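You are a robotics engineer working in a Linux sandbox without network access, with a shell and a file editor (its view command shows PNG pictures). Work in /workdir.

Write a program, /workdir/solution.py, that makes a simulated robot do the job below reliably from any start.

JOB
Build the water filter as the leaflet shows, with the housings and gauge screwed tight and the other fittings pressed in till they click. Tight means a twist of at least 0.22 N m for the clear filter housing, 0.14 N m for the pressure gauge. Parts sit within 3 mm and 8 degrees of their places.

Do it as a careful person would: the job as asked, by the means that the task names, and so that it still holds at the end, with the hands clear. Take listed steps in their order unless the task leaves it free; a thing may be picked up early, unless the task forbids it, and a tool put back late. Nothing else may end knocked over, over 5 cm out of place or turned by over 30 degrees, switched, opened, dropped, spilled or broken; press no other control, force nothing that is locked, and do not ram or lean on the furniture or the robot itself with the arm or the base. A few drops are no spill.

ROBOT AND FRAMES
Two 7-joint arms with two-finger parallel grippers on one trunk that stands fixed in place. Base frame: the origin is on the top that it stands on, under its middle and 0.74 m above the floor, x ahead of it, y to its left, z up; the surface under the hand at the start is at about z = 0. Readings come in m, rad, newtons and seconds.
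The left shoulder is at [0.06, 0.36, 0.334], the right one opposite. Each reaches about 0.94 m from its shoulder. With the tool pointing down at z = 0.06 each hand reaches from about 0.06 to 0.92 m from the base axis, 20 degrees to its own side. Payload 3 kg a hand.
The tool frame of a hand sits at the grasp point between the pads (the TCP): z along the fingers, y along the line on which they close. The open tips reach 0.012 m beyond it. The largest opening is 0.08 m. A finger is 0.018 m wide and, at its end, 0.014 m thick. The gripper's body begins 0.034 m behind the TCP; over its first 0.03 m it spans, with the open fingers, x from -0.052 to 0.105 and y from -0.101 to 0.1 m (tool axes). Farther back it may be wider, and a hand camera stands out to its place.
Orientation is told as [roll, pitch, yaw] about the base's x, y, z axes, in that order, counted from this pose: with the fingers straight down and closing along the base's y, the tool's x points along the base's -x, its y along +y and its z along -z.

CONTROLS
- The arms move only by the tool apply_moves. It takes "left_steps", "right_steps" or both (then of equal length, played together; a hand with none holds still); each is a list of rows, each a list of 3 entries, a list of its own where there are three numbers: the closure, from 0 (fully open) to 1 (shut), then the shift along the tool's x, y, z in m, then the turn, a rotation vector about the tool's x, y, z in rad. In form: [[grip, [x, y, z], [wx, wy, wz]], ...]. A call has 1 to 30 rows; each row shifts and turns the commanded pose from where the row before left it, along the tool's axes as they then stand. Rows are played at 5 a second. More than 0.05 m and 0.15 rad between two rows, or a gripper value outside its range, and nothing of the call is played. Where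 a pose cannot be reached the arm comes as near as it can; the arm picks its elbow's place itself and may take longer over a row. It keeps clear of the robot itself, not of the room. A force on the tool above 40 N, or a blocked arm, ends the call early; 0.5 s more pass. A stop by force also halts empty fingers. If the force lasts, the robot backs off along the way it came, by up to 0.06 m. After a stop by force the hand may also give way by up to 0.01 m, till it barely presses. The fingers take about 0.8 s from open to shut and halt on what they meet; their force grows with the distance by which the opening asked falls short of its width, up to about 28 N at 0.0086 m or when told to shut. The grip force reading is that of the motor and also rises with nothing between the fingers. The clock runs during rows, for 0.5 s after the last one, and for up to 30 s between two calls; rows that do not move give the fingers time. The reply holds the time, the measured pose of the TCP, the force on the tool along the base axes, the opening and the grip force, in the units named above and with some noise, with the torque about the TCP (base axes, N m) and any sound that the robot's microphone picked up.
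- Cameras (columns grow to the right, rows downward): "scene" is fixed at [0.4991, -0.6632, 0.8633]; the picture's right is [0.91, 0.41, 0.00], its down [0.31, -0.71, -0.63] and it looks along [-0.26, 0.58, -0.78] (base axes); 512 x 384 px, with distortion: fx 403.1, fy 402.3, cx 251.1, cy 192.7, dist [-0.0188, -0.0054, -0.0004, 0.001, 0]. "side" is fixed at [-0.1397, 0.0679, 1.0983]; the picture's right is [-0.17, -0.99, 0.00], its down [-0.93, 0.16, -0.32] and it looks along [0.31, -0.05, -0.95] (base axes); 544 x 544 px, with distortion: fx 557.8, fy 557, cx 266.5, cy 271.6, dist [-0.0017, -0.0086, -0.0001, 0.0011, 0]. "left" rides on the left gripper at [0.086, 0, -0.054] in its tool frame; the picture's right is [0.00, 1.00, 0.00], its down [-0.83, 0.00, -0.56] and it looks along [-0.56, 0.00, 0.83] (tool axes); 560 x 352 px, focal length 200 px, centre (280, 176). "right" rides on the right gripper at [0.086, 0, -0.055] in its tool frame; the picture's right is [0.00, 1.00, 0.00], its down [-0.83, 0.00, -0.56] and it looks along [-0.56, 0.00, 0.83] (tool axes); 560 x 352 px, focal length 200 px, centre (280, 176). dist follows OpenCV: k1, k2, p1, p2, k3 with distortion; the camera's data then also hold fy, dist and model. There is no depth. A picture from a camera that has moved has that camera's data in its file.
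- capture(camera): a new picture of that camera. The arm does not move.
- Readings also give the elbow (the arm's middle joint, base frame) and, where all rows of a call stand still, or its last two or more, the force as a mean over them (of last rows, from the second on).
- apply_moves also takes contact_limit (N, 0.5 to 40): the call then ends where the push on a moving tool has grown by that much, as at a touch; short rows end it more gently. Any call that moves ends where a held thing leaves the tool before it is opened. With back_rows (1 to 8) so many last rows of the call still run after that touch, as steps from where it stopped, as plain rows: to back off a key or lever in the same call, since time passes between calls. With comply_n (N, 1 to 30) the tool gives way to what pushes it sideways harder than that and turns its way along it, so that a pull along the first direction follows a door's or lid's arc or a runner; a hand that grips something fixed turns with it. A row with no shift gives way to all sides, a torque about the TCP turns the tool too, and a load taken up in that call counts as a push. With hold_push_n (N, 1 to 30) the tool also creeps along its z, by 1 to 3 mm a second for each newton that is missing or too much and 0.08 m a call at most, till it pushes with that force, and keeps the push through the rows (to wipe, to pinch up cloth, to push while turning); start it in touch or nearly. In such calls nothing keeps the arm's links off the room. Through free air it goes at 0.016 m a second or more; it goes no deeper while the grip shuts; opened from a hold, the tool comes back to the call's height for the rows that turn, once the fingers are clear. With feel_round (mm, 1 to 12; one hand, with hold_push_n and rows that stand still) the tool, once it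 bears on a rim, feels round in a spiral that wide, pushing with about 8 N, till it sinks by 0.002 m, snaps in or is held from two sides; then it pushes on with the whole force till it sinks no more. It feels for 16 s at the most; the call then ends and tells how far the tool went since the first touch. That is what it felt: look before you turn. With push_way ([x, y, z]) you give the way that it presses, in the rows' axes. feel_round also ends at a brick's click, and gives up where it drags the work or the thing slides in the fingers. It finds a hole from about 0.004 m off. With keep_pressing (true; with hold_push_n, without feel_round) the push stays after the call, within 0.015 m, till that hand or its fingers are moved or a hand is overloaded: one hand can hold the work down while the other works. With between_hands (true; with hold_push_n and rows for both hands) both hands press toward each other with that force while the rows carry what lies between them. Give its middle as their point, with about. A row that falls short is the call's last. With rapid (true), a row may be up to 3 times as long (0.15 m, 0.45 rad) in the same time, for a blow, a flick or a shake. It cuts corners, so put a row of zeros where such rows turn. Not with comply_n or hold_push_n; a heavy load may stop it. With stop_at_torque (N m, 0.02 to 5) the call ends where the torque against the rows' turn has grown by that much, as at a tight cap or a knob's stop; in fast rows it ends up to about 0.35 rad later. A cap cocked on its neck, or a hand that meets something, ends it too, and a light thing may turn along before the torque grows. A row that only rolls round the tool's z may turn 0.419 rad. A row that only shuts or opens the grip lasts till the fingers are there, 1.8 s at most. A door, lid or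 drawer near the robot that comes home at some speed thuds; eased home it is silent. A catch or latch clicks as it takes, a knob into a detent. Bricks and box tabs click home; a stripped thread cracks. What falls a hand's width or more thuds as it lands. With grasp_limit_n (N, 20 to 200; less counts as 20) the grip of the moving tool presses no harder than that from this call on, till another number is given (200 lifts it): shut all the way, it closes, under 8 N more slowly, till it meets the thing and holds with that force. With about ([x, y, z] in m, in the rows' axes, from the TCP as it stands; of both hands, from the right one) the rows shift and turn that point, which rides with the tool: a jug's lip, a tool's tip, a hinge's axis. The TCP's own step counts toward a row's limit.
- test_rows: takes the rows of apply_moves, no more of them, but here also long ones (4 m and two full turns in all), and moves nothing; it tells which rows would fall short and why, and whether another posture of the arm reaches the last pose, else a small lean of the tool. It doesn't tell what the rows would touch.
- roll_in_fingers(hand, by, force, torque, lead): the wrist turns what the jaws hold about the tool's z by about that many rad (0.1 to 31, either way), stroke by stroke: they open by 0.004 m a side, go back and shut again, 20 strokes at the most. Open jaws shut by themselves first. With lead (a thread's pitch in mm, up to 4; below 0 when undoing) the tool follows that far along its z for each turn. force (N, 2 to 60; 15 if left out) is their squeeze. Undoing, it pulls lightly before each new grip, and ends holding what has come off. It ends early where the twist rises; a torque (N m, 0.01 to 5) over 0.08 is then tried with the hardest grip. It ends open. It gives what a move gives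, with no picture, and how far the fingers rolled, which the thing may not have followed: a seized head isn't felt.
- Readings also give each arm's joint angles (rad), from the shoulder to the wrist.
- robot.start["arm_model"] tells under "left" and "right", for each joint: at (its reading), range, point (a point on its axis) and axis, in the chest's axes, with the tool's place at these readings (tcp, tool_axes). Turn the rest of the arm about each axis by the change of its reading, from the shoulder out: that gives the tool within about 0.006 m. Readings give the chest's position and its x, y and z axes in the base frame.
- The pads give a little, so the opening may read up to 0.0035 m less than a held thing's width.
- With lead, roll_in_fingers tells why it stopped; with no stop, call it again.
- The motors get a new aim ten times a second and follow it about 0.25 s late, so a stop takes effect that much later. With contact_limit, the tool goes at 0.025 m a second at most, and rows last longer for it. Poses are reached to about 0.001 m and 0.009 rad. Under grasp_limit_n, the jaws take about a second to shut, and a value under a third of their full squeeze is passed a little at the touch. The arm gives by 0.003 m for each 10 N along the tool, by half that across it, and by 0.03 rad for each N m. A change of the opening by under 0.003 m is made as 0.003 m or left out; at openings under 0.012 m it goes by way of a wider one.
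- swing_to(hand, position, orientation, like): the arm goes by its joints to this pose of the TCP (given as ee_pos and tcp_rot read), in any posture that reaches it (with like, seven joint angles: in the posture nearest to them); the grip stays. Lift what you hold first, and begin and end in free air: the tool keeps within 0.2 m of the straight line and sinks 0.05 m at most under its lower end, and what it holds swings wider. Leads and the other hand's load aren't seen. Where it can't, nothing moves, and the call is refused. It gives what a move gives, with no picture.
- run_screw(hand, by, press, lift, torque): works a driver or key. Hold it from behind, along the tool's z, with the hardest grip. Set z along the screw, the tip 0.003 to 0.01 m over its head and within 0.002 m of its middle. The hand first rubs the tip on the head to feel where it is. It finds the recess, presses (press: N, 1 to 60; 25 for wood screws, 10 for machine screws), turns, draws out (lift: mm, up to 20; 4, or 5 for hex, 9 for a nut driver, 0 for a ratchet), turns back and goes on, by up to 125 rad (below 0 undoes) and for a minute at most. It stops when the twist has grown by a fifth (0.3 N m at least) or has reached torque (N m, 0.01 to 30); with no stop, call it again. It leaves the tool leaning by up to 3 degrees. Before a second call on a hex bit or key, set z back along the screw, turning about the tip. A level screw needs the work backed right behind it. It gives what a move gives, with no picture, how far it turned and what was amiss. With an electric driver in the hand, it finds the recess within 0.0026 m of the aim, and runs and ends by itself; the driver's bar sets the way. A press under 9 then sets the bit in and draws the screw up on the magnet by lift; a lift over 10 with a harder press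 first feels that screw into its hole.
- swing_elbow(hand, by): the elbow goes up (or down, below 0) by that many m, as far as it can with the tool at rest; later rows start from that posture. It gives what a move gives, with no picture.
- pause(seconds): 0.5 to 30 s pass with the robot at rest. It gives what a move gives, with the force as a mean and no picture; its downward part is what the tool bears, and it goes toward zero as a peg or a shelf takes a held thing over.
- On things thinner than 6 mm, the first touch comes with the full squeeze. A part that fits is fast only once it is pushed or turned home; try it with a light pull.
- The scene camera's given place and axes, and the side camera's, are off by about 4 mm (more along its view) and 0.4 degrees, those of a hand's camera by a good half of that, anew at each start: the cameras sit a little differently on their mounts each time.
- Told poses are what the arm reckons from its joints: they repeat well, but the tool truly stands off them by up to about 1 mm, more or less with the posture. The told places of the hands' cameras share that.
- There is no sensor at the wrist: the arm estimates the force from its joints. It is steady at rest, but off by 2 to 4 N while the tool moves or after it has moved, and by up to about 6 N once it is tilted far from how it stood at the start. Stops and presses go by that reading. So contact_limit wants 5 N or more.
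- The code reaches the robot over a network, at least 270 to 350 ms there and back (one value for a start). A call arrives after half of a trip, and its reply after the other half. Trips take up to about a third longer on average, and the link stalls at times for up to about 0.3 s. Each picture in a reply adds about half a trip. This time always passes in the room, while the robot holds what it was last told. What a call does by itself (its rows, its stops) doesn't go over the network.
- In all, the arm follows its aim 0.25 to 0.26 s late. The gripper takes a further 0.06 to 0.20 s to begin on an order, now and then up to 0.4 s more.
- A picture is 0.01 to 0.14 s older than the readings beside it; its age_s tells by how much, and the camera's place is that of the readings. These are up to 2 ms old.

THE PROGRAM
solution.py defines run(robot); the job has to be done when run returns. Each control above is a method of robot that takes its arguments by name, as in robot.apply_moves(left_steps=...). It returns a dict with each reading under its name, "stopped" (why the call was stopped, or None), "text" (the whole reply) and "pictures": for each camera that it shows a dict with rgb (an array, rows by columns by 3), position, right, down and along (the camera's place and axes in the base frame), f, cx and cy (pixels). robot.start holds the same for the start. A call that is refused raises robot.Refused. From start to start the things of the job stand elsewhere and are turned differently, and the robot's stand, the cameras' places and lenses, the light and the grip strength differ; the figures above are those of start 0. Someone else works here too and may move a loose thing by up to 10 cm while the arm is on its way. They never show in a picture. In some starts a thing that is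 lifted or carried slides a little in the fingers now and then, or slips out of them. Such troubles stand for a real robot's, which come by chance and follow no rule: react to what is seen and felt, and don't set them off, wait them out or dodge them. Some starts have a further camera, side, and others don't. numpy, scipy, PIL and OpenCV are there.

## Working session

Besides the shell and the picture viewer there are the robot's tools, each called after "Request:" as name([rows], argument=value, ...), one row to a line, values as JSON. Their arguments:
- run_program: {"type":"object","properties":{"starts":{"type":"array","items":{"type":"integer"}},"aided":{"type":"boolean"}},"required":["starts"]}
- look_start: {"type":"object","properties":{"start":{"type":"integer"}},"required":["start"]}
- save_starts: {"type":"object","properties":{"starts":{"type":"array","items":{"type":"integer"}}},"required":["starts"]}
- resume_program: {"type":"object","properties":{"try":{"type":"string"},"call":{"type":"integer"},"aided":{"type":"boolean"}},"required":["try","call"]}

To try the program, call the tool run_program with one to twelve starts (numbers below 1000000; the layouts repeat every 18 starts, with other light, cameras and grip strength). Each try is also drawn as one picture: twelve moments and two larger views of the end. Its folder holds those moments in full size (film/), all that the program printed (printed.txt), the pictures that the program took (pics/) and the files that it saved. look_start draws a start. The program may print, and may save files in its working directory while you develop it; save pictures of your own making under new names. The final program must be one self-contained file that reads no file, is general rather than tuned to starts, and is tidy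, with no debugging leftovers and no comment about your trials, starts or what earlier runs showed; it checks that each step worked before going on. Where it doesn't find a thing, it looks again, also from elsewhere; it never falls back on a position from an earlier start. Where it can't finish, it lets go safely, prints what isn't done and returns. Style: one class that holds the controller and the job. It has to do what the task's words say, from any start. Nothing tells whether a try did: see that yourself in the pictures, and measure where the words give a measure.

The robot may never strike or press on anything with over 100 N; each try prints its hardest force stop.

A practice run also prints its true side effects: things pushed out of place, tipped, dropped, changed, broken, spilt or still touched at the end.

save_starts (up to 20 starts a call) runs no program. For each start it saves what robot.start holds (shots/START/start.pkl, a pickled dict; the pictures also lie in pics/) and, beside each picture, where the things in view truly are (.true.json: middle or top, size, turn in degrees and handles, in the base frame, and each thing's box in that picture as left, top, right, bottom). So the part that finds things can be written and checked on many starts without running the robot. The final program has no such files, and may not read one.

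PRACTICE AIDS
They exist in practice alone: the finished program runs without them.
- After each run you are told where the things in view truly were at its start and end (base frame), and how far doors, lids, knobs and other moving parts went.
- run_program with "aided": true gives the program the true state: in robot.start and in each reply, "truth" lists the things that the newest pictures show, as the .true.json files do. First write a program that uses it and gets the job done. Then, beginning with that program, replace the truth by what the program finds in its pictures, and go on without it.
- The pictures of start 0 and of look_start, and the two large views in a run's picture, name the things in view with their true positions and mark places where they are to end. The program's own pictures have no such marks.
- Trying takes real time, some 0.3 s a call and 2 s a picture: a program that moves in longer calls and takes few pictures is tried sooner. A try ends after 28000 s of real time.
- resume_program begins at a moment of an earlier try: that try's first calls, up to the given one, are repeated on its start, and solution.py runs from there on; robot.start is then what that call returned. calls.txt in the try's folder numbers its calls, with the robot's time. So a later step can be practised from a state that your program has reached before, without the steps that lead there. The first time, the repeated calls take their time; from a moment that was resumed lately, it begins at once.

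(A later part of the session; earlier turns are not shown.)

```bash
cd /workdir; cat src/42_plan.py
```

```text
# ------------------------------------------------------ room for the hand

CELL, MAP_LOW, MAP_SIZE = 1.5 * MM, np.array([-0.15, -0.85]), np.array([720, 1160])
# Margins of the fingers and of the hand's body, in cells, and what it costs to have less.
MARGINS = (((1, np.inf), (2, 1.5), (4, 0.5)), ((2, np.inf), (4, 4.0), (7, 2.0), (10, 0.8)))


def shell(rods, blocks, step, count):
    shape = make_shape(rods, blocks, step)
    return np.float32(np.vstack([shape.points[clearance(shape, shape.points) > -MM], skin(shape, count).points]))


HAND_POINTS = shell([rod(-110, -94, 32), rod(-140, -110, 44), rod(-180, -140, 51), rod((0, 0, -125), (-62, -62, -125), 16),
                     rod((30, 0, -96), (85, 0, -75), 9)],
                    [block((-20, -102, -105), (20, 102, -34)), block((-52, -16, -80), (-20, 16, -43)),
                     block((-14, -15, -28), (14, 15, 0), within=frame(CAMERA_PLACE, turn(-34 * DEG * Y)))], 8 * MM, 330)
FINGER_POINTS = shell([], finger_blocks(0.002), 4 * MM, 120)
FINGER_SIDES = np.float32(np.sign(FINGER_POINTS) * Y)


def cells_of(points):
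    return np.int32((points[..., :2] - np.float32(MAP_LOW)) / np.float32(CELL) + 0.5).clip(0, MAP_SIZE - 1)


@functools.lru_cache(120)
def top_view(kind, pose_bytes):
    """The window of the map that a thing covers, and the heights of its top there."""
    shape, pose = SHAPES[kind], np.frombuffer(pose_bytes).reshape(4, 4)
    corners = cells_of(carry(pose, shape.middle + CORNERS * shape.half))
    window = tuple(slice(low, high + 1) for low, high in zip(corners.min(0), corners.max(0)))
    spots = np.moveaxis(np.mgrid[window], 0, -1) * CELL + MAP_LOW
    eye = np.append(spots.mean((0, 1)) + 0.1, 1000)
    rays = np.pad(spots.reshape(-1, 2), ((0, 0), (0, 1))) - eye
    depth = cast(shape, local(pose, eye), rays @ pose[:3, :3]).min(1).reshape(spots.shape[:2])
    return window, np.float32(eye[2] * (1 - np.minimum(depth, 1)))


def relief(things, widest=10):
    """Height maps of the things, widened by 0, 1, 2 ... cells."""
    maps = [np.zeros(MAP_SIZE, np.float32)]
    for thing in things:
        window, heights = top_view(thing.kind, thing.pose.tobytes())
        maps[0][window] = np.maximum(maps[0][window], heights)
    for k in range(widest):
        maps.append(cv2.dilate(maps[-1], cv2.getStructuringElement((cv2.MORPH_CROSS, cv2.MORPH_RECT)[k % 2], (3, 3))))
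    return maps


def headroom(maps, poses, points):
    """For each height map and pose, how far the lowest of the points stays above the map."""
    room = np.empty((len(maps), len(poses)))
    for first in range(0, len(poses), 200):
        some = np.float32(poses[first:first + 200])
        x, y, z = (some[:, :3, :3] @ np.float32(points.T) + some[:, :3, 3:]).transpose(1, 0, 2)
        row, column = (np.int32((value - float(low)) / CELL + 0.5).clip(0, size - 1)
                       for value, low, size in zip((x, y), MAP_LOW, MAP_SIZE))
        index = row * MAP_SIZE[1] + column
        room[:, first:first + 200] = [(z - heights.take(index)).min(1) for heights in maps]
    return room


def finger_points(opening):
    return FINGER_POINTS + FINGER_SIDES * (opening / 2 - MM)


def crowding(maps, tools, points, margins, above):
    """What it costs that the points have little room when the tool comes straight down to each pose."""
    cells, prices = np.transpose(margins)
    room = headroom([maps[int(k)] for k in cells], tools, points)
    return np.where(room < np.reshape(above(cells), (-1, 1)), prices[:, None], 0).sum(0)


def hand_costs(maps, own, tools, grip):
    """For each tool pose at a part, what the hand's place costs and how wide the fingers may open there."""
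    costs = (np.arccos(np.clip(-tools[:, 2, 2], -1, 1)) / (45 * DEG)) ** 2 + 15 * tools[:, 2, 1] ** 2
    costs += np.clip(2.2 - 5 * tools[:, 2, :3] @ unit(CAMERA_PLACE), 0, 2.5)
    costs[(tools[:, 2, 2] > 0.1) | (np.abs(tools[:, 2, 1]) > 0.6)] = np.inf
    openings, live = np.zeros(len(tools)), np.isfinite(costs)
    costs[live] += crowding(maps, tools[live], HAND_POINTS, MARGINS[1], lambda cells: 0.7 * CELL * cells)
    live = np.isfinite(costs)
    costs[live] += crowding(own, tools[live], HAND_POINTS, [(2, np.inf)], lambda cells: 0.003)
    costs[live] += crowding(maps, tools[live], finger_points(grip.width), MARGINS[0][:1], lambda cells: 0.0004)
    live = np.isfinite(costs)
    widths, tries = grip.width + 2 * MM * np.array(grip.gaps), []
    for rank, points in enumerate(map(finger_points, widths)):
        tries.append(0.6 * rank + crowding(maps, tools[live], points, MARGINS[0], lambda cells: 0.0004)
                     + crowding(own, tools[live], points, MARGINS[0][:1], lambda cells: 0.0004))
    costs[live] += np.min(tries, 0)
    openings[live] = widths[np.argmin(tries, 0)]
    return costs, openings


def arm_room(chain, postures, things, idle):
    """How far the arm stays from the things, arm and hand from the idle arm, and the wrist from the shoulder."""
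    frames = joint_frames(chain, postures)
    balls = arm_balls(frames)
    room = room_round(things + [idle], balls.reshape(-1, 3), 0.13).reshape(balls.shape[:2])
    room = np.minimum(room, balls[..., 2]) - ARM_RADII
    hand = frames[:, 7, :3] @ np.array([(0, -0.09, -0.07, 1), (0, 0.09, -0.07, 1), (0.1, 0, -0.07, 1)]).T
    hand_room = room_round([idle], hand.transpose(0, 2, 1).reshape(-1, 3), 0.06).reshape(-1, 3) - 0.01
    wrist, axle = balls[:, -1] - chain.shoulder, frames[:, 1, :3, 2]
    wrist_room = np.linalg.norm(wrist - axle * np.sum(wrist * axle, 1, keepdims=True).clip(-0.08, 0.08), axis=1) - 0.14
    return np.min([room.min(1), hand_room.min(1), 4 * wrist_room], 0)


def arm_costs(chain, postures, things, idle):
    costs = posture_costs(chain, postures)
    live = np.isfinite(costs)
    room = arm_room(chain, postures[live], things, idle)
    costs[live] += np.where(room > 0, 1.5 * np.exp(-np.abs(room) / 0.015), np.inf)
    return costs


def reach_costs(chain, tools, rise, things, idle, thorough=False):
    """What it costs the arm to come down by `rise` to each tool pose, and its posture there."""
    tries = []
    for style in POSTURE_STYLES if thorough else POSTURE_STYLES[:2]:
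        postures = rung = postures_for(chain, tools, *style)
        costs = arm_costs(chain, postures, things, idle)
        for height in (rise / 2, rise):
            rung = follow(chain, rung, frame(height * Z) @ tools)
            costs = np.maximum(costs, arm_costs(chain, rung, things, idle))
        tries.append((costs, postures))
    costs, postures = map(np.array, zip(*tries))
    best = costs.argmin(0), np.arange(len(tools))
    return costs[best], postures[best]


# ------------------------------------------------------------------ grips

def hold(width, tips, cost=0.0, beyond=None, aside=0, spins=(0,), leans=(0, 90), gaps=(9, 4), back=0):
    """A way to hold a part, in mm and degrees: the fingertips come down to the height `tips` of the upright
    part and pass its axis by at most `beyond`. The hand leans about the line of closing, either way, and
    draws `back` from the part before it rises."""
    leans = {side * lean for lean in range(leans[0], leans[1] + 1, (*leans, 15)[2]) for side in (-1, 1)}
    return Record(width=width, tips=tips, cost=cost, beyond=beyond, aside=aside, spins=spins, leans=leans, gaps=gaps,
                  back=back)


def barrel_holds(width, *heights):
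    return ([hold(width, tips, 0.3 + 0.1 * rank ** 2, gaps=(12, 5)) for rank, tips in enumerate(heights)]
            + [hold(width, tips, 1.5, 4, leans=(45, 135), gaps=(12, 8, 5)) for tips in (5, 38, 70)])


HOLDS = {
    "ring": [hold(3.6, tips, cost, aside=side * 26.5, leans=leans, gaps=(5, 3.2)) for side in (-1, 1)
             for tips, cost, leans in ((-2.5, 0, (0, 45)), (0.6, 4.5, (0, 45)), (0.6, 5, (50, 55, 5)))],
    **{colour: barrel_holds(40.2, 55, 45, 66, 76) for colour in COLLARS},
    "housing": [hold(30.8, 98), hold(30.8, 98, 1.5, 3, leans=(60, 90), gaps=(10, 7, 4))] + barrel_holds(54.6, 73, 50),
    "elbow": [hold(37.1, tips, cost, beyond, side * -9.45, (side * 90,), leans) for side in (-1, 1)
              for tips, cost, beyond, leans in ((18, 0, None, (0, 60)), (26, 1, None, (10, 30, 5)),
                                                (21, 0.3, 7, (36, 90, 6)), (21, 2, 4, (45, 135)))]
    + [hold(18.2, 18, 0.5, spins=(0, 180), leans=(0, 60))],
    "gauge": [hold(39.5, 16), hold(39.5, 21, 0.5), hold(39.5, 18, 1.5, 5, leans=(45, 180))],
    "stopper": [hold(15.2, 12.5), hold(15.2, 15.5, 1.0), hold(15.2, 12.5, 0.4, 5, leans=(30, 135))],
    "knob": [hold(29, 2.5), hold(29, 8, 0.8), hold(29, 12, 2.0), hold(29, 2.5, 0.8, 8, leans=(30, 180))],
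    "spout": [hold(9.3, 100, 0.5, spins=(-40, 40, 140, 220), leans=(30, 60), gaps=(26, 18)),
              hold(9.3, 70, spins=(-30, 0, 30, 150, 180, 210), leans=(45, 90), gaps=(18, 9)),
              hold(9.3, 121, 6, spins=(0, 180), leans=(0, 45)),
              *[hold(9.3, tips, cost, beyond, spins=(-90, 90), leans=(60, 105), back=28)
                for tips in (70, 90) for cost, beyond in ((1.5, None), (4, 5), (6, 3))]],
}
SHUT = Record(width=0, gaps=(0,))


@functools.lru_cache(None)
def grips_of(kind):
    """All the poses of the tool in a part's frame at which it may be held."""
    grips = []
    for way in HOLDS[kind]:
        for spin, lean in itertools.product(way.spins, np.radians(sorted(way.leans))):
            sine, cosine = abs(math.sin(lean)), math.cos(lean)
            depth, span = 9 * sine + max(12 * cosine, -9 * cosine), 12 * sine + 9 * abs(cosine)
            shy = max(0, span - (way.beyond or span))
            if kind == "ring" and lean:
                bite = 2.5 - way.tips
                shy = 12 * sine - 9 * cosine + (min(18 * cosine, bite * cosine / sine) - bite * sine / cosine) / 2
            place = np.array([shy * np.sign(lean), way.aside, way.tips + depth]) * MM
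            pose = frame(axes=turn(spin * DEG * Z)) @ frame(place, turn(lean * Y) @ DOWN)
            eye = carry(pose, CAMERA_PLACE)
            blind = length(eye[:2]) < 0.045 and kind != "ring" or kind == "spout" and eye[0] > 3 * abs(eye[1])
            grips.append(Record(pose=pose, width=way.width * MM, gaps=way.gaps, back=way.back * MM,
                                cost=way.cost + blind * (8 if kind == "spout" else 0.8)))
    return grips


def rolled_grips(tilt):
    """Grips on a tilted ring, rolled round its wall so that the fingers close level at its high or its low side."""
    return [Record(**{**vars(grip), "cost": grip.cost + 2, "pose": turned(grip.pose, roll, pinched_wall(grip.pose))})
            for grip in grips_of("ring") for roll in (turn(tilt * X), turn(-tilt * X)) if tilt > 10 * DEG]


def rough_grips(part):
    """Grips right across a small part that does not stand, where it is narrow and two of its sides face each other."""
    if part.kind == "ring":
        return rolled_grips(math.acos(min(abs(part.pose[2, 2]), 1)))
    grips, points = [], carry(part.pose, np.vstack([part.shape.points, probes(part.kind).hull]))
    for spin in spins(36) if part.shape.reach < 0.04 and part.pose[2, 2] < 0.9 else ():
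        along = points @ spin[:, 1]
        ends = np.array([points[np.abs(along - end) < MM].mean(0) for end in (along.min(), along.max())])
        narrowest = min(np.ptp(points @ spin @ level(angle * DEG)) for angle in range(60, 121, 5))
        if np.ptp(along) < 1.06 * narrowest and angle_between(ends[1] - ends[0], spin[:, 1]) < 20 * DEG:
            tips = max(points[:, 2].min() + 0.0025, ends[:, 2].min() - 0.008)
            for lean in np.radians(range(-45, 46, 15)):
                place = np.append(ends.mean(0)[:2], tips + 0.009 * abs(math.sin(lean)) + 0.012 * math.cos(lean))
                grips.append(Record(pose=inverse(part.pose) @ frame(place, spin @ turn(lean * Y) @ DOWN),
                                    width=np.ptp(along), gaps=(8, 4), back=0.0, cost=2.5))
    return grips[:7] if part.kind in ROUND and part.pose[2, 2] < -0.98 else grips


def alike_poses(kind, pose, flips=True):
    """The poses at which a part is much the same to the fingers, among them those that let them close level."""
    if kind not in ROUND:
        droop = np.clip(-pose[2, 0] * pose[2, 1], -0.2, 0.2)
        return np.array([pose @ frame(axes=turn(droop * Z))] + [pose] * bool(abs(droop) > 0.03))
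    slope = pose[2, :2] if length(pose[2, :2]) > 0.1 else pose[0, :2]
    poses = [pose @ frame(axes=turn((azimuth_of(slope) + k * 15 * DEG) * Z)) for k in range(24)]
    if flips and kind in TWO_ENDED:
        poses += [pose @ turned(np.eye(4), turn(math.pi * Y), SHAPES[kind].middle) for pose in poses]
    return np.array(poses)


# ------------------------------------------------------------------ plans

# The number of the grip by which a part is held now.
HELD = -1
SKEWS = np.array([(0, 0, 0), (0, 0, 7.5)])
# What it is taken to cost to get a part from a socket to its goal where one move does not do.
FURTHER_REGRIPS = 30


def failure_costs(arm, tools):
    """What it costs that poses are like those at which the arm has failed."""
    costs = np.zeros(len(tools))
    for tool in arm.failures:
        near = np.linalg.norm(tools[:, :3, 3] - tool[:3, 3], axis=1) < 0.02
        costs += near * 12 * np.exp(-np.sum((tools - tool)[:, :3, :3] ** 2, (1, 2)) / 0.3)
    return costs


def best_stances(scene, kind, pose, grips, rise, taking=False):
    """For each arm and each of the numbered grips, the easiest stance at a part with the given pose.

    The scene holds the arms that may be used, the other things with their maps, and stances that have failed.
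    """
    own, poses, stances = relief([make_thing(kind, pose)], 2), alike_poses(kind, pose, taking), []
    if taking and scene.thorough:
        poses = np.concatenate([poses @ turned(np.eye(4), turn(skew * DEG), SHAPES[kind].middle) for skew in SKEWS])
    for number, grip in grips.items():
        tools = poses @ grip.pose
        drawn_back = tools @ frame(-grip.back * (not taking) * Z)
        costs, openings = hand_costs(scene.maps, scene.maps if number == HELD else own, drawn_back, grip)
        if grip.back:
            costs = np.maximum(costs, hand_costs(scene.maps, scene.maps, tools, grip)[0])
        stances += [Record(grip=grip, number=number, part=poses[k], tool=tools[k], opening=openings[k], cost=costs[k])
                    for k in np.flatnonzero(np.isfinite(costs))]
    best = {}
    for arm in scene.arms * bool(stances):
        tools = np.array([stance.tool for stance in stances])
        costs, postures = reach_costs(arm.chain, tools, rise, scene.things, arm.idle_twin, scene.thorough)
        for stance, cost, posture in zip(stances, costs + failure_costs(arm, tools), postures):
            key = arm.name, stance.number
            if stance.cost + cost < (best[key].cost if key in best else np.inf):
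                best[key] = Record(**{**vars(stance), "cost": stance.cost + cost}, arm=arm, posture=posture, rise=rise)
    return best


def hardship(scene, part):
    """What it costs at least to have a hand at a part."""
    grips = dict(enumerate(grips_of(part.kind) + rough_grips(part)))
    stances = best_stances(scene, part.kind, part.pose, grips, 0.05).values()
    return min([30] + [stance.cost + stance.grip.cost for stance in stances])


def best_move(takes, puts):
    """The easiest pair of stances that share an arm and a grip; its cost is infinite if there is none."""
    moves = [Record(take=takes[key], put=put, cost=takes[key].cost + put.cost + put.grip.cost)
             for key, put in puts.items() if key in takes]
    return min(moves, key=lambda move: move.cost, default=Record(cost=np.inf))


def at_rest(kind, pose, things):
    """A seen pose, set upright or level, and down on what bears it, where it nearly is so."""
    axis, levels = pose[:3, 2], (0, 8, 15, DECK) if kind == "ring" else (0, 8, DECK)
    way = Z * np.sign(axis[2]) if abs(axis[2]) > 0.7 or kind in ("stopper", "gauge") else unit(axis * (1, 1, 0))
    if kind != "spout" and angle_between(axis, way) < (9 if SHAPES[kind].reach < 0.04 else 3 + 3 * abs(way[2])) * DEG:
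        pose = turned(pose, turn_onto(axis, way), carry(pose, SHAPES[kind].middle))
    levels = [foot[2] / MM for foot in socket_feet(kind, things) if length(foot - pose[:3, 3]) < 0.012] or levels
    drop = min((foot_of(kind, pose) - height * MM for height in levels), key=abs)
    return shifted(pose, -drop * Z * (-0.004 < drop < (0.004 if kind == "ring" else 0.0025)))


def open_spots(maps, kind, old_place, count=4):
    """Flat places with room round them, within easy reach, where a part may be set down."""
    heights, reach = maps[0][::4, ::4], SHAPES[kind].reach
    spots = np.moveaxis(np.indices(heights.shape), 0, -1) * 4 * CELL + MAP_LOW
    flat = cv2.morphologyEx(heights, cv2.MORPH_GRADIENT, np.ones((3, 3))) < 0.001
    to_step, to_thing, to_tall = (4 * CELL * cv2.distanceTransform(np.uint8(mask), cv2.DIST_L2, 5) for mask in
                                  (flat & (heights < 0.01), maps[2][::4, ::4] < 0.02, maps[2][::4, ::4] < 0.06))
    from_arm = np.hypot(spots[..., 0] - 0.06, np.abs(spots[..., 1]) - 0.36)
    merit = to_tall.clip(0, 0.16) + to_thing.clip(0, 0.08) - 2 * (np.abs(from_arm - 0.39) - 0.06).clip(0)
    merit -= (np.abs(spots[..., 1]) - 0.3).clip(0) + (0.1 - np.linalg.norm(spots - old_place[:2], axis=2)).clip(0)
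    merit[(to_step < 0.6 * reach + 0.01) | (np.abs(spots[..., 1]) > 0.52) | (spots[..., 0] < 0.2)] = -np.inf
    for _ in range(count):
        best = np.unravel_index(merit.argmax(), merit.shape)
        if np.isfinite(merit[best]):
            yield np.append(spots[best], heights[best])
        merit[np.linalg.norm(spots - spots[best], axis=2) < 0.12] = -np.inf


def spins(count):
    return [turn(2 * math.pi * k / count * Z) for k in range(count)]


def stations(scene, part, anyhow):
    """Poses at which a part can be left for a new grip, each with the depth by which it sinks in there.

    A small part that stands on its head is tipped so far that it comes to lie. If a part has to be left `anyhow`,
    there are also other poses from which it may fall over.
    """
    kind, axes, count = part.kind, part.pose[:3, :3], 12 if scene.thorough else 6
    loose = [thing for thing in scene.things if thing.kind in HOLDS]
    for foot in socket_feet(kind, scene.things):
        if room_round(loose, foot[None] + 0.015 * Z)[0] > 0.025:
            yield from ((frame(foot, spin), STEMS[kind][0] * MM) for spin in spins(1 if kind in ROUND else count))
    if axes[2, 2] < 0.55 and (axes[2, 2] > -0.55 or kind not in TWO_ENDED):
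        tipped = 0.27 * Z * (axes[2, 2] < -0.9 and part.shape.reach < 0.04)
        axes = turn_onto(axes[:, 2], unit(level(azimuth_of(axes[:, 2])) - tipped)) @ axes
    standing = [np.eye(3)] * (kind not in STEMS)
    lying = [spin @ axes for spin in spins(4) if abs(axes[2, 2]) < 0.9 or anyhow]
    spots = list(open_spots(scene.maps, kind, middle_of(part)))
    for axes, spot in [*itertools.product(standing, spots), *itertools.product(lying, spots[:2])]:
        place = (spot - axes @ part.shape.middle) * (1, 1, 0) + (spot[2] - foot_of(kind, frame(axes=axes))) * Z
        yield frame(place, axes), 0.0


def plan_move(scene, part, goal, depth, detour, takes=None):
    """The next move of a part toward its goal: straight there or, where that is easier by `detour`, to a station.

    A part that is not round may also wait loosely in its goal, turned another way. With no goal, it is put aside.
    """
    def stances(pose, sink, keys, final=False):
        found = best_stances(scene, part.kind, pose, {number: grips[number] for _, number in keys}, sink + 0.04)
        for stance in found.values():
            stance.depth, stance.final = sink, final
            stance.cost += 5 * (sink > 0) * (carry(stance.tool, CAMERA_PLACE)[2] < pose[2, 3] + 0.015)
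        return found

    def by_way_of(pose, sink, keys, ends, beyond=np.inf):
        found = stances(pose, sink, keys)
        if found and goal is not None:
            numbered = {number: grips[number] for _, number in ends}
            rest = best_move(best_stances(scene, part.kind, pose, numbered, 0.05, True), ends).cost
            for stance in found.values():
                stance.cost += min(rest, beyond) + detour
        return found

    grips = dict(enumerate(grips_of(part.kind) + rough_grips(part)))
    takes = takes or best_stances(scene, part.kind, part.pose, grips, 0.05, True)
    grips.update({stance.number: stance.grip for stance in takes.values()})
    keys = [(None, number) for number in grips if takes]
    puts = {} if goal is None else stances(goal, depth, keys, True)
    least = sum(min((stance.cost for stance in side.values()), default=0) for side in (takes, puts)) + detour
    if part.kind not in ROUND and puts and best_move(takes, puts).cost > least + 2:
        for found in [by_way_of(goal @ frame(0.002 * Z, spin), depth - 0.002, keys, puts) for spin in spins(8)[1:]]:
            puts.update({key: put for key, put in found.items() if key not in puts or put.cost < puts[key].cost})
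    best = best_move(takes, puts)
    drops = [0] + [0.005] * scene.thorough + [0.02] * (goal is None and HELD in grips)
    for drop, (pose, sink) in itertools.product(drops, stations(scene, part, goal is None)):
        if not takes or best.cost < least + 4 or drop and best.cost < np.inf:
            break
        beyond = FURTHER_REGRIPS if puts and (sink or pose[2, 2] < -0.1) else np.inf
        found = by_way_of(shifted(pose, drop * Z), sink, takes, puts, beyond)
        best = min(best, best_move(takes, found), key=lambda move: move.cost)
    best.part = part
    return best
```

```bash
cd /workdir; cat tools/snap.py; cat tools/t_snap.py; cat tools/b.sh; cat src/90_dev.py
```

```text
"""snap.py RUN call : replays and pickles the builder's state to /tmp/snap_RUN_call.pkl ; load with get(RUN,call) (current src)"""
import sys,os,pickle
from replay import *
def get(run,call):
    f=f'/tmp/snap_{run}_{call}.pkl'
    if not os.path.exists(f):
        G=replay(run,call); b=G['_D'].b; print('replayed to',G['_D'].calls,list(G.get('L',{}))[-6:])
        d={k:v for k,v in vars(b).items() if k not in ('robot','take','screw')}; d['state']={**d['state'],'pictures':{}}
        for t in d['things']+d['missing']+[a.part for a in d['arms'] if a.part]: t.screens=[]
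        pickle.dump(d,open(f,'wb'))
    import lib; G=vars(lib)
    if 'FilterBuilder' not in G: exec(compile(open('/workdir/src/60_builder.py').read(),'/workdir/src/60_builder.py','exec'),G)
    b=G['FilterBuilder'].__new__(G['FilterBuilder']); b.found_last=None; vars(b).update(pickle.load(open(f,'rb')))
    for t in b.things+b.missing+[a.part for a in b.arms if a.part]: t.shape=G['SHAPES'][t.kind]
    return b
from snap import get
import lib,time,sys
from lib import *
np.set_printoptions(suppress=True,precision=2,linewidth=200)
def st(s): return f"{s.arm.name} {(s.tool[:3,3]*1000).round()} tilt{angle_between(s.tool[:3,2],-Z)/DEG:.0f} op{s.opening*1000:.0f} c{s.cost:.1f}" if hasattr(s,'tool') else 'held'
for a in sys.argv[1:]:
    run,call=a.split('@'); b=get(run,int(call)); step=next(s for s in b.steps if not s.done); b.tries_in_hand=0; [x.failures.clear() for x in b.arms]
    b.nudge=lambda *a: print('nudge'); b.set_down_here=lambda *a: print('set down'); t=time.time()
    try: m=b.choose_move(step,2)
    except (LookupError,RuntimeError) as e: print(a,e); continue
    print(a,m.part.kind,'up',m.part.pose[2,:3],st(m.take),'->',st(m.put),m.put.final,m.put.part[2],m.put.depth,'w%.0f'%(m.put.grip.width*1e3),'%.0fs'%(time.time()-t))
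    arm=m.put.arm; pts=np.vstack([HAND_POINTS,finger_points(b.read(arm,'opening'))]+([local(arm.grip.pose,probes(arm.part.kind).hull)] if arm.part else []))
    w=plan_way(b.scene(),arm.chain,Record(tool=b.tool(arm),posture=b.read(arm,'joint angles')),m.put if arm.part else m.take,pts,arm.idle_twin,b.dice); print('  way',w.cost,[(r.tool[:3,3]*1e3).round() for r in getattr(w,'rungs',[])])
#!/bin/bash
# b.sh RUNGLOB : one compact line of events per run
for d in /workdir/runs/$1; do echo -n "$(basename $d): "; grep -E "MOVE|TWIST|HITCH|DONE|END|REFUSED|left the tool" $d/log.txt | awk '
/left the tool/{printf "DROP@%s ",$1; next}
$3=="MOVE"{ if($4=="poke") printf "poke "; else if($0!~/final/) printf ">st@%s ",$1; next}
$3=="DONE"{printf "%s|%s ",toupper(substr($4,1,2)),$1; next}
$3=="TWIST"{printf "t%s ",$4; next}
$3=="REFUSED"{printf "ref@%s ",$1; next}
$3=="END"{printf "END %s %ss %s %s",$4,$2,$5,$6; next}
{s=""; for(i=5;i<=NF;i++) if($i!="the") s=s substr($i,1,4) "_"; s=substr(s,1,17); if(s==last) printf "+@%s ",$1; else printf "!%s@%s ",s,$1; last=s}'; echo; done


# ---- development hooks
import pickle as _pk, time as _tm, traceback as _tb, os as _os
np.set_printoptions(suppress=True, linewidth=220, precision=1)
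_D = Record(log=None, truth=[], calls=0, replies=None, time=0, depth=0, b=None, t0=_tm.time())
_KNOWN = ('head pan', 'time', 'left_', 'right_', 'chest', 'left joints allow', 'right joints allow', 'stops so far')
def _log(*a):
    _D.log.write(f"{_D.calls:4d} {_D.time:6.1f} " + " ".join(map(str, a)) + "\n"); _D.log.flush()
def _mm(v): return "[" + " ".join(f"{x*1000:.1f}" for x in v) + "]"
def _true(kind, pose):
    name = {'grey board': 'grey parts', 'blue board': 'blue parts'}.get(kind[:10], kind); kind = kind.replace(' sockets', '')
    mid = carry(pose, SHAPES[kind].middle)
    c = [t for t in _D.truth if name in t['name']]
    if not c: return _mm(mid) + ' tilt%.1f' % (angle_between(pose[:3, 2], Z) / DEG)
    t = min(c, key=lambda t: length(t['centre'] - mid))
    return f"{_mm(mid)} err{_mm(mid - t['centre'])} tilt {angle_between(pose[:3,2],Z)/DEG:.1f}/{t['tilt']}" + (f" yaw {azimuth_of(pose[:3,0])/DEG:.1f}/{t['yaw']}" if kind not in ROUND else '')
class _Rec:
    def __init__(s, robot):
        s._r = robot; s.start = robot.start; s.Refused = robot.Refused
        s._save('start', {}, robot.start)
    def _save(s, name, k, r):
        if _D.replies:
            if isinstance(r, dict): r = {**r, 'pictures': {c: {**p, 'rgb': cv2.imencode('.png', p['rgb'])[1]} for c, p in (r.get('pictures') or {}).items()}}
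            _pk.dump((name, k, r), _D.replies); _D.replies.flush()
    def __getattr__(s, name):
        def call(**k):
            _D.calls += 1
            try: r = getattr(s._r, name)(**k)
            except s.Refused as e:
                s._save(name, k, str(e)); _log('REFUSED', name, str(e)[:150], k if name == 'swing_to' else ''); raise
            s._save(name, k, r)
            if name == 'capture': _D.truth = r.get('truth') or []; _log('  . capture', k['camera']); return r
            _D.time = r['time']; h = k.get('hand') or ('left' if 'left_steps' in k else 'right')
            arm = _D.b.arms[h == 'right']; T = frame(r[h + '_ee_pos'], Rotation.from_euler('xyz', r[h + '_tcp_rot']).as_matrix() @ DOWN)
            extra = [l[:150] for l in r['text'].split('\n') if not l.startswith(_KNOWN)]
            _log('  .', h[0], 'swing' if name == 'swing_to' else len(k[h + '_steps']), {a: b for a, b in k.items() if not isinstance(b, (list, str))} or '', _mm(T[:3, 3]), 'e' + _mm(T[:3, 3] - arm.aim[:3, 3]), _mm(turn_vector(T[:3, :3] @ arm.aim[:3, :3].T)),
                 'F', r[h + '_contact_force'], 'Mz', r[h + '_moment'][2], 'op %.1f' % (r[h + '_opening'] * 1000), 'dq%.2f' % length(np.subtract(r[h + '_joint angles'], k['like'])) if 'like' in k else '', *(['!'] + extra if extra else []))
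            return r
        return call
def _wrap(owner, name, before=None, after=None):
    f = owner[name] if isinstance(owner, dict) else getattr(owner, name)
    def g(*a, **k):
        if before: before(*a, **k)
        try: r = f(*a, **k)
        except Exception as e:
            if not getattr(e, 'told', 0): e.told = 1; _log('HITCH', type(e).__name__, e, '' if type(e) in (RuntimeError, LookupError) else _tb.format_exc())
            raise
        if after: after(r, *a, **k)
        return r
    owner.__setitem__(name, g) if isinstance(owner, dict) else setattr(owner, name, g)
def _st(s): return f"{s.arm.name} {_mm(s.tool[:3,3])} tilt{angle_between(s.tool[:3,2],-Z)/DEG:.0f} op{s.opening*1000:.0f} c{s.cost:.1f}" if hasattr(s, 'tool') else 'held'
import sys as _sys
_G = globals()
_wrap(_G, 'refit', after=lambda t, kind, pose, *a, **k: _sys._getframe(2).f_code.co_name not in ('fitted', '<genexpr>', 'refit_ring') and _log('    fit', _sys._getframe(2 + (_sys._getframe(2).f_code.co_name == 'refit_near')).f_code.co_name, kind, 's%.2f f%.2f' % (t.score, t.fit), 'd' + _mm(middle_of(t) - carry(pose, t.shape.middle)), _true(kind, t.pose)))
_wrap(_G, 'refit_held', before=lambda kind, g, v, *a: _log('    prior', kind, _true(kind, v.tool @ inverse(g.first))), after=lambda t, kind, *a: _log('    held', kind, 's%.2f f%.2f' % (t.score, t.fit), _true(kind, t.pose)))
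_wrap(_G, 'refit_ring', after=lambda r, *a: _log('    ringfit down %.2f hung %.2f m%.2f' % (r[0].score, r[1].score, max(r[0].match, r[1].match)), _true('ring', r[0].pose)))
_wrap(_G, 'search', after=lambda t, kind, *a, **k: _log('  search', kind, t and 's%.2f f%.2f ' % (t.score, t.fit) + _true(kind, t.pose)))
_wrap(_G, 'plan_way', after=lambda w, *a: _log('  way c%.1f' % w.cost, [round(r.tool[2, 3] * 1000) for r in getattr(w, 'rungs', [])]))
_wrap(_G, 'plan_stroke', after=lambda s, sc, kind, p: _log('STROKE', kind, s.cost < 1e9 and _st(s) + ' sweep%.0f' % (s.sweep / DEG)))
_wrap(FilterBuilder, 'choose_move', after=lambda m, *a: _log('MOVE', m.part.kind, _st(m.take), '->', _st(m.put), 'final' * m.put.final, 'w%.0f z%.0f gc%.1f' % (m.put.grip.width * 1000, m.put.grip.pose[2,3] * 1000, m.put.grip.cost), 'cpu%.0f real%.0f' % (_tm.process_time(), _tm.time() - _D.t0)))
_wrap(FilterBuilder, 'advance', after=lambda r, b, step, n: step.done and _log('DONE', step.kind, 'run%.2f' % (step.run / 2 / math.pi) if step.run else ''))
def _peek(b, arm, *names):
    b.robot.capture(camera=arm.name); _log('    TRUE', [(t['name'].split()[-1], _mm(t['centre']), t['yaw'], t['tilt']) for t in _D.truth if any(n in t['name'] for n in names) and length((t['centre'] - b.tool(arm)[:3, 3])[:2]) < (0.2 if 'base' in t['name'] else .07)])
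_wrap(FilterBuilder, 'come_to_poke', before=lambda b, s: _log('MOVE poke', _st(s), *([_mm(s.shift), _mm(s.result[:3, 3])] if hasattr(s, 'shift') else [])))
_wrap(FilterBuilder, 'survey'); _wrap(FilterBuilder, 'park')
_wrap(FilterBuilder, 'turn_on', after=lambda r, b, step, s: r and _log('TWIST %.2f run%.2f' % (r, step.run / 2 / math.pi)))
def run(robot, record=True):
    _D.log = open('log.txt' if record else '/tmp/replay.txt', 'w'); _D.replies = record and open('replies.pkl', 'wb')
    _D.b = FilterBuilder(_Rec(robot))
    if 'DEV_SETUP' in _G: DEV_SETUP(_D.b)
    try: _D.b.run()
    except SystemExit: pass
    finally: _log('END', sum(s.done for s in _D.b.steps), 'cpu%.0f real%.0f' % (_tm.process_time(), _tm.time() - _D.t0))
```

```bash
cd /workdir; for s in 172 176 177 174 178; do echo == $s; tail -n 14 runs/025_start$s/log.txt | cut -c1-220; done
```

```text
== 172
 455 1035.9   . r 1  [446.1 -458.3 461.3] e[-0.4 0.4 -0.2] [-1.1 -0.4 0.1] F [0.8, -0.8, -1.1] Mz -0.01 op 79.9 
 456 1038.6   . r swing  [443.0 -241.9 221.5] e[-3.5 216.8 -240.0] [65.0 520.6 242.7] F [0.4, 0.1, 0.1] Mz 0.02 op 79.9 dq0.03
 457 1038.6   . capture right
 457 1038.6   way c1.1 [222, 222]
 458 1041.0   . r swing  [493.0 -53.6 221.6] e[49.9 187.8 0.1] [-4.7 0.7 -520.1] F [-1.7, -1.7, -0.6] Mz -0.19 op 79.9 dq0.02
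 459 1041.0   . capture right
 459 1041.0   way c1.0 [222, 208]
 460 1044.1   . r swing  [372.0 -39.3 207.6] e[-121.2 14.2 -14.0] [-101.8 -375.9 519.0] F [0.7, -1.3, 0.0] Mz 0.13 op 79.9 dq0.04
 461 1044.1   . capture right
 461 1044.1   search knob s1.08 f0.75 [401.5 -129.8 9.9] err[-0.5 -0.8 -1.1] tilt 4.8/0
 461 1044.1 HITCH LookupError there is no way to get the knob to its place 
 461 1044.1   way c1.7 [208, 462]
 462 1049.4   . r swing  [446.7 -458.3 461.6] e[75.0 -419.0 253.7] [-15.5 -139.5 -251.4] F [0.2, 0.3, -1.2] Mz -0.01 op 79.9 dq0.01
 462 1049.4 END 12 cpu65 real1690
== 176
 520 1096.2   . r swing  [376.4 64.6 146.3] e[105.1 28.2 -0.5] [-0.5 3.1 524.2] F [-3.0, -0.5, -0.6] Mz -0.01 op 79.9 dq0.05
 521 1097.2   . r 1  [376.1 64.0 117.1] e[0.1 -0.5 0.1] [1.4 0.6 0.0] F [-2.4, -1.0, 0.6] Mz 0.19 op 79.9 
 522 1097.2   . capture right
 522 1097.2   way c3.7 [147, 179]
 523 1099.0   . r 1  [375.8 64.3 147.5] e[-0.2 0.1 0.5] [2.4 1.3 2.0] F [-0.2, 1.1, -1.3] Mz -0.12 op 79.9 
 524 1103.3   . r swing  [284.8 53.8 179.2] e[-91.1 -10.5 31.9] [4.8 460.1 2064.2] F [0.5, -0.1, -1.2] Mz -0.1 op 79.9 dq0.24
 525 1104.5   . r 2  [285.6 53.2 118.9] e[0.3 -0.3 -0.5] [0.3 4.5 -1.3] F [-2.7, -0.5, -0.5] Mz -0.03 op 79.9 
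 526 1104.5   . capture right
 526 1104.5   search gauge s0.88 f0.66 [333.2 13.4 51.2] err[0.2 0.4 0.2] tilt 179.6/180
 526 1104.5 HITCH LookupError there is no way to get the gauge to its place 
 526 1104.5   way c4.2 [179, 462]
 527 1109.4   . r 2  [285.3 53.1 179.4] e[-0.1 -0.2 0.2] [-0.9 -7.6 -0.7] F [-1.3, -0.3, -3.7] Mz -0.12 op 79.9 
 528 1114.7   . r swing  [446.7 -458.5 461.6] e[161.3 -511.7 282.3] [-151.6 -61.7 1840.1] F [-2.9, 0.9, -2.7] Mz -0.06 op 79.9 dq0.02
 528 1114.7 END 10 cpu81 real1547
== 177
 431  994.4   . l swing  [450.0 -112.7 161.3] e[27.2 -29.8 0.6] [-1.7 -2.3 1573.8] F [0.9, -0.3, -0.8] Mz -0.07 op 79.4 dq0.02
 432  995.8   . l 2  [449.7 -112.1 100.4] e[-0.2 0.1 -0.6] [0.4 -2.0 -2.1] F [0.5, 1.3, -0.6] Mz 0.24 op 79.4 
 433  995.8   . capture left
 433  995.8   way c2.2 [161, 161]
 434  997.6   . l 2  [449.7 -112.0 160.4] e[-0.1 0.1 -0.3] [0.2 -3.0 1.0] F [-0.4, 0.5, 0.0] Mz 0.03 op 79.4 
 435  999.6   . l swing  [387.3 -107.4 161.6] e[-62.5 4.7 1.0] [2.0 -0.6 -1046.3] F [0.8, 0.4, 2.0] Mz -0.04 op 79.4 dq0.04
 436 1000.8   . l 2  [388.3 -107.3 100.1] e[0.7 0.1 -0.9] [1.1 -1.9 -0.2] F [-0.4, 0.4, 1.8] Mz -0.06 op 79.4 
 437 1000.8   . capture left
 437 1000.8   search stopper s1.00 f0.60 [422.9 -55.7 40.8] err[1.9 0.3 -1.2] tilt 95.3/90
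 437 1000.8 HITCH LookupError there is no way to get the stopper to its place 
 437 1000.8   way c2.5 [161, 462]
 438 1004.4   . l 2  [387.8 -107.0 160.9] e[-0.1 0.3 0.4] [-2.0 -2.5 -0.1] F [1.5, 0.1, -1.1] Mz -0.08 op 79.4 
 439 1007.5   . l swing  [445.7 458.4 462.5] e[57.9 565.6 301.8] [-220.5 -518.1 1259.6] F [0.0, -0.3, 0.7] Mz -0.04 op 79.4 dq0.01
 439 1007.5 END 11 cpu56 real1676
== 174
 753 1644.3   . r swing  [130.2 68.0 170.5] e[-20.2 18.2 -51.1] [-1.9 -1.0 2.7] F [-1.7, 1.9, 0.3] Mz 0.03 op 79.9 dq0.19
 754 1644.3   . capture right
 754 1644.3   way c1.9 [170, 195]
 755 1647.5   . r swing  [200.3 26.5 194.9] e[70.0 -41.4 24.6] [304.7 -300.9 1549.3] F [-0.9, 0.9, -0.1] Mz -0.11 op 79.9 dq0.02
 756 1648.6   . r 1  [199.9 26.4 164.5] e[-0.2 -0.2 -0.0] [1.5 -0.0 0.6] F [-1.4, 2.2, 1.0] Mz -0.12 op 79.9 
 757 1648.6   . capture right
 757 1648.6   way c1.2 [165, 165]
 758 1651.6   . r swing  [194.6 117.8 164.1] e[-5.4 91.3 -0.4] [-3.5 -0.8 1049.3] F [-1.9, 2.1, -0.2] Mz -0.04 op 79.9 dq0.12
 759 1651.6   . capture right
 759 1651.6   search spout s0.82 f0.45 [117.5 69.0 12.1] err[-0.5 -2.0 4.1] tilt 95.1/92 yaw 59.4/58.0
 759 1651.6 HITCH LookupError there is no way to get the spout to its place 
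 759 1651.6   way c2.4 [164, 462]
 760 1659.4   . r swing  [445.9 -458.7 462.0] e[251.2 -576.7 297.7] [190.1 -78.3 -2864.3] F [-2.1, 2.7, 3.0] Mz -0.23 op 79.9 dq0.01
 760 1659.4 END 13 cpu145 real2346
== 178
 731 1546.6   . r swing  [540.0 -740.5 208.5] e[-136.6 -41.8 35.4] [107.0 222.0 -164.0] F [1.9, -1.0, 0.4] Mz 0.02 op 79.9 dq0.03
 732 1546.6   . capture right
 732 1546.6   way c0.8 [208, 208]
 733 1548.6   . r swing  [641.8 -565.4 207.8] e[101.9 175.5 -0.5] [-3.0 2.9 1.3] F [2.0, -3.1, -0.1] Mz 0.03 op 79.9 dq0.01
 734 1548.6   . capture right
 734 1548.6   way c5.0 [208, 415, 208]
 735 1552.6   . r swing  [431.5 -742.0 414.9] e[-209.7 -176.0 206.9] [-16.8 -3.9 1016.7] F [1.2, -2.1, -1.6] Mz -0.02 op 79.9 dq0.22
 736 1555.8   . r swing  [600.0 -800.5 208.5] e[168.4 -58.4 -206.4] [3.2 16.5 1595.7] F [1.9, -4.1, 1.6] Mz 0.13 op 79.9 dq0.02
 737 1555.8   . capture right
 737 1555.8   search spout s0.89 f0.48 [819.1 -650.1 91.2] err[378.1 -405.1 83.2] tilt 0.3/92 yaw -28.4/-173.0
 737 1555.8 HITCH LookupError there is no way to get the spout to its place 
 737 1555.8   way c3.4 [208, 462]
 738 1564.2   . r swing  [446.4 -458.3 462.2] e[-153.2 342.3 253.9] [141.9 -106.5 -2341.0] F [1.3, -2.4, -0.2] Mz 0.17 op 79.9 dq0.01
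 738 1564.2 END 13 cpu146 real2379
```

```bash
cd /workdir; grep -E "search|HITCH|MOVE|left the tool" runs/025_start178/log.txt | tail -n 22 | cut -c1-200; echo; grep -E "search|HITCH|MOVE|left the tool" runs/025_start174/log.txt | tail -n 22 | cut -c1-200
```

```text
 656 1395.2 HITCH RuntimeError the spout needs another stance 
 656 1395.2 MOVE spout held -> right [422.2 233.6 150.7] tilt30 op61 c0.6 final w9 z115 gc0.5 cpu110 real2178
 664 1410.6 HITCH RuntimeError the spout did not go in 
 664 1410.6 MOVE spout held -> right [420.9 231.8 151.3] tilt30 op61 c12.6 final w9 z116 gc0.5 cpu110 real2197
 673 1426.8 HITCH RuntimeError the spout did not go in 
 673 1426.8 MOVE spout held -> right [421.4 232.5 150.4] tilt30 op61 c24.6 final w9 z115 gc0.5 cpu111 real2214
 682 1442.5 HITCH RuntimeError the spout did not go in 
 682 1442.5 MOVE spout held -> right [481.3 -258.1 126.0] tilt30 op61 c28.0  w9 z115 gc0.5 cpu115 real2240
 689 1457.3 MOVE spout left [481.2 -256.8 125.8] tilt30 op61 c0.6 -> left [420.6 232.5 150.4] tilt30 op61 c0.7 final w9 z115 gc0.5 cpu115 real2258
 693 1466.2 HITCH RuntimeError the spout is not where it was 
 702 1481.3   search spout s0.70 f0.36 [745.6 -461.0 36.2] err[304.6 -216.0 28.2] tilt 88.2/92 yaw -80.4/-173.0
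 706 1488.6   search spout s0.82 f0.58 [442.5 -244.6 8.6] err[1.5 0.4 0.6] tilt 92.2/92 yaw -172.6/-173.0
 712 1500.8   search spout s0.67 f0.55 [442.3 -245.6 7.5] err[1.3 -0.6 -0.5] tilt 92.1/92 yaw -172.0/-173.0
 716 1508.9   search spout s0.94 f0.55 [626.8 -700.8 87.5] err[185.8 -455.8 79.5] tilt 1.6/92 yaw 159.5/-173.0
 716 1508.9 MOVE spout right [652.3 -711.2 141.1] tilt2 op27 c0.5 -> right [420.6 232.5 168.5] tilt0 op27 c2.4 final w9 z133 gc14.0 cpu131 real2322
 719 1518.8 HITCH RuntimeError the spout has moved a little 
 719 1518.8 MOVE spout right [661.7 -704.5 141.1] tilt1 op27 c0.8 -> right [420.6 232.5 168.5] tilt0 op27 c2.4 final w9 z133 gc14.0 cpu133 real2332
 721 1522.9 HITCH RuntimeError the spout has moved a little 
 721 1522.9 MOVE spout right [674.3 -702.4 143.0] tilt14 op27 c0.8 -> right [481.2 -257.2 145.9] tilt15 op27 c32.6  w9 z135 gc14.0 cpu142 real2344
 728 1542.0 HITCH RuntimeError the fingers did not get the spout 
 737 1555.8   search spout s0.89 f0.48 [819.1 -650.1 91.2] err[378.1 -405.1 83.2] tilt 0.3/92 yaw -28.4/-173.0
 737 1555.8 HITCH LookupError there is no way to get the spout to its place 

 658 1385.4   search spout s0.84 f0.46 [117.8 67.7 13.0] err[-0.2 -3.3 5.0] tilt 93.0/92 yaw 58.9/58.0
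 665 1397.8   search spout s0.81 f0.42 [118.3 68.8 11.1] err[0.3 -2.2 3.1] tilt 92.0/92 yaw 58.6/58.0
 665 1397.8 MOVE poke right [182.3 78.5 25.9] tilt15 op0 c30.3 [-41.1 -9.9 0.0] [137.0 -3.2 10.9]
 671 1415.8 HITCH RuntimeError the spout is not where it was 
 680 1430.5   search spout s1.07 f0.76 [-101.7 -157.7 28.1] err[-219.7 -228.7 20.1] tilt 64.8/92 yaw 123.4/58.0
 680 1430.5 MOVE spout left [-73.7 -165.1 44.1] tilt25 op27 c2.1 -> left [446.0 -396.3 110.0] tilt90 op27 c15.1  w9 z99 gc1.5 cpu94 real2123
 681 1449.5 HITCH RuntimeError there is no free way for the arm 
 681 1449.5 MOVE spout right [-88.2 -178.2 38.6] tilt33 op27 c3.4 -> right [446.0 -396.3 90.0] tilt90 op27 c15.9  w9 z79 gc1.5 cpu110 real2148
 685 1477.8 HITCH RuntimeError the spout is not where it was 
 692 1495.1   search spout s0.55 f0.27 [-78.5 -335.3 20.9] err[-196.5 -406.3 12.9] tilt 95.5/92 yaw -5.5/58.0
 700 1519.6   search spout s0.31 f0.33 [329.7 -216.1 33.2] err[211.7 -287.1 25.2] tilt 93.3/92 yaw -52.6/58.0
 704 1529.4   search spout s0.72 f0.46 [115.9 71.1 7.8] err[-2.1 0.1 -0.2] tilt 91.3/92 yaw 59.2/58.0
 711 1548.0   search spout s0.89 f0.50 [117.9 68.7 10.9] err[-0.1 -2.3 2.9] tilt 94.1/92 yaw 58.8/58.0
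 711 1548.0 MOVE poke right [31.0 122.1 25.0] tilt0 op0 c108.2 [37.2 -22.9 0.0] [202.2 -13.7 13.4]
 718 1570.9 HITCH RuntimeError the spout is not where it was 
 728 1588.1   search spout s0.84 f0.44 [117.4 68.8 11.0] err[-0.6 -2.2 3.0] tilt 92.3/92 yaw 58.5/58.0
 735 1600.2   search spout s0.92 f0.50 [118.4 68.5 11.1] err[0.4 -2.5 3.1] tilt 93.1/92 yaw 58.7/58.0
 735 1600.2 MOVE poke right [31.4 122.0 24.1] tilt0 op0 c108.8 [37.0 -22.8 0.0] [202.8 -13.9 11.5]
 742 1621.0 HITCH RuntimeError the spout is not where it was 
 752 1639.2   search spout s0.82 f0.43 [118.2 67.8 13.8] err[0.2 -3.2 5.8] tilt 95.0/92 yaw 58.8/58.0
 759 1651.6   search spout s0.82 f0.45 [117.5 69.0 12.1] err[-0.5 -2.0 4.1] tilt 95.1/92 yaw 59.4/58.0
 759 1651.6 HITCH LookupError there is no way to get the spout to its place 
```

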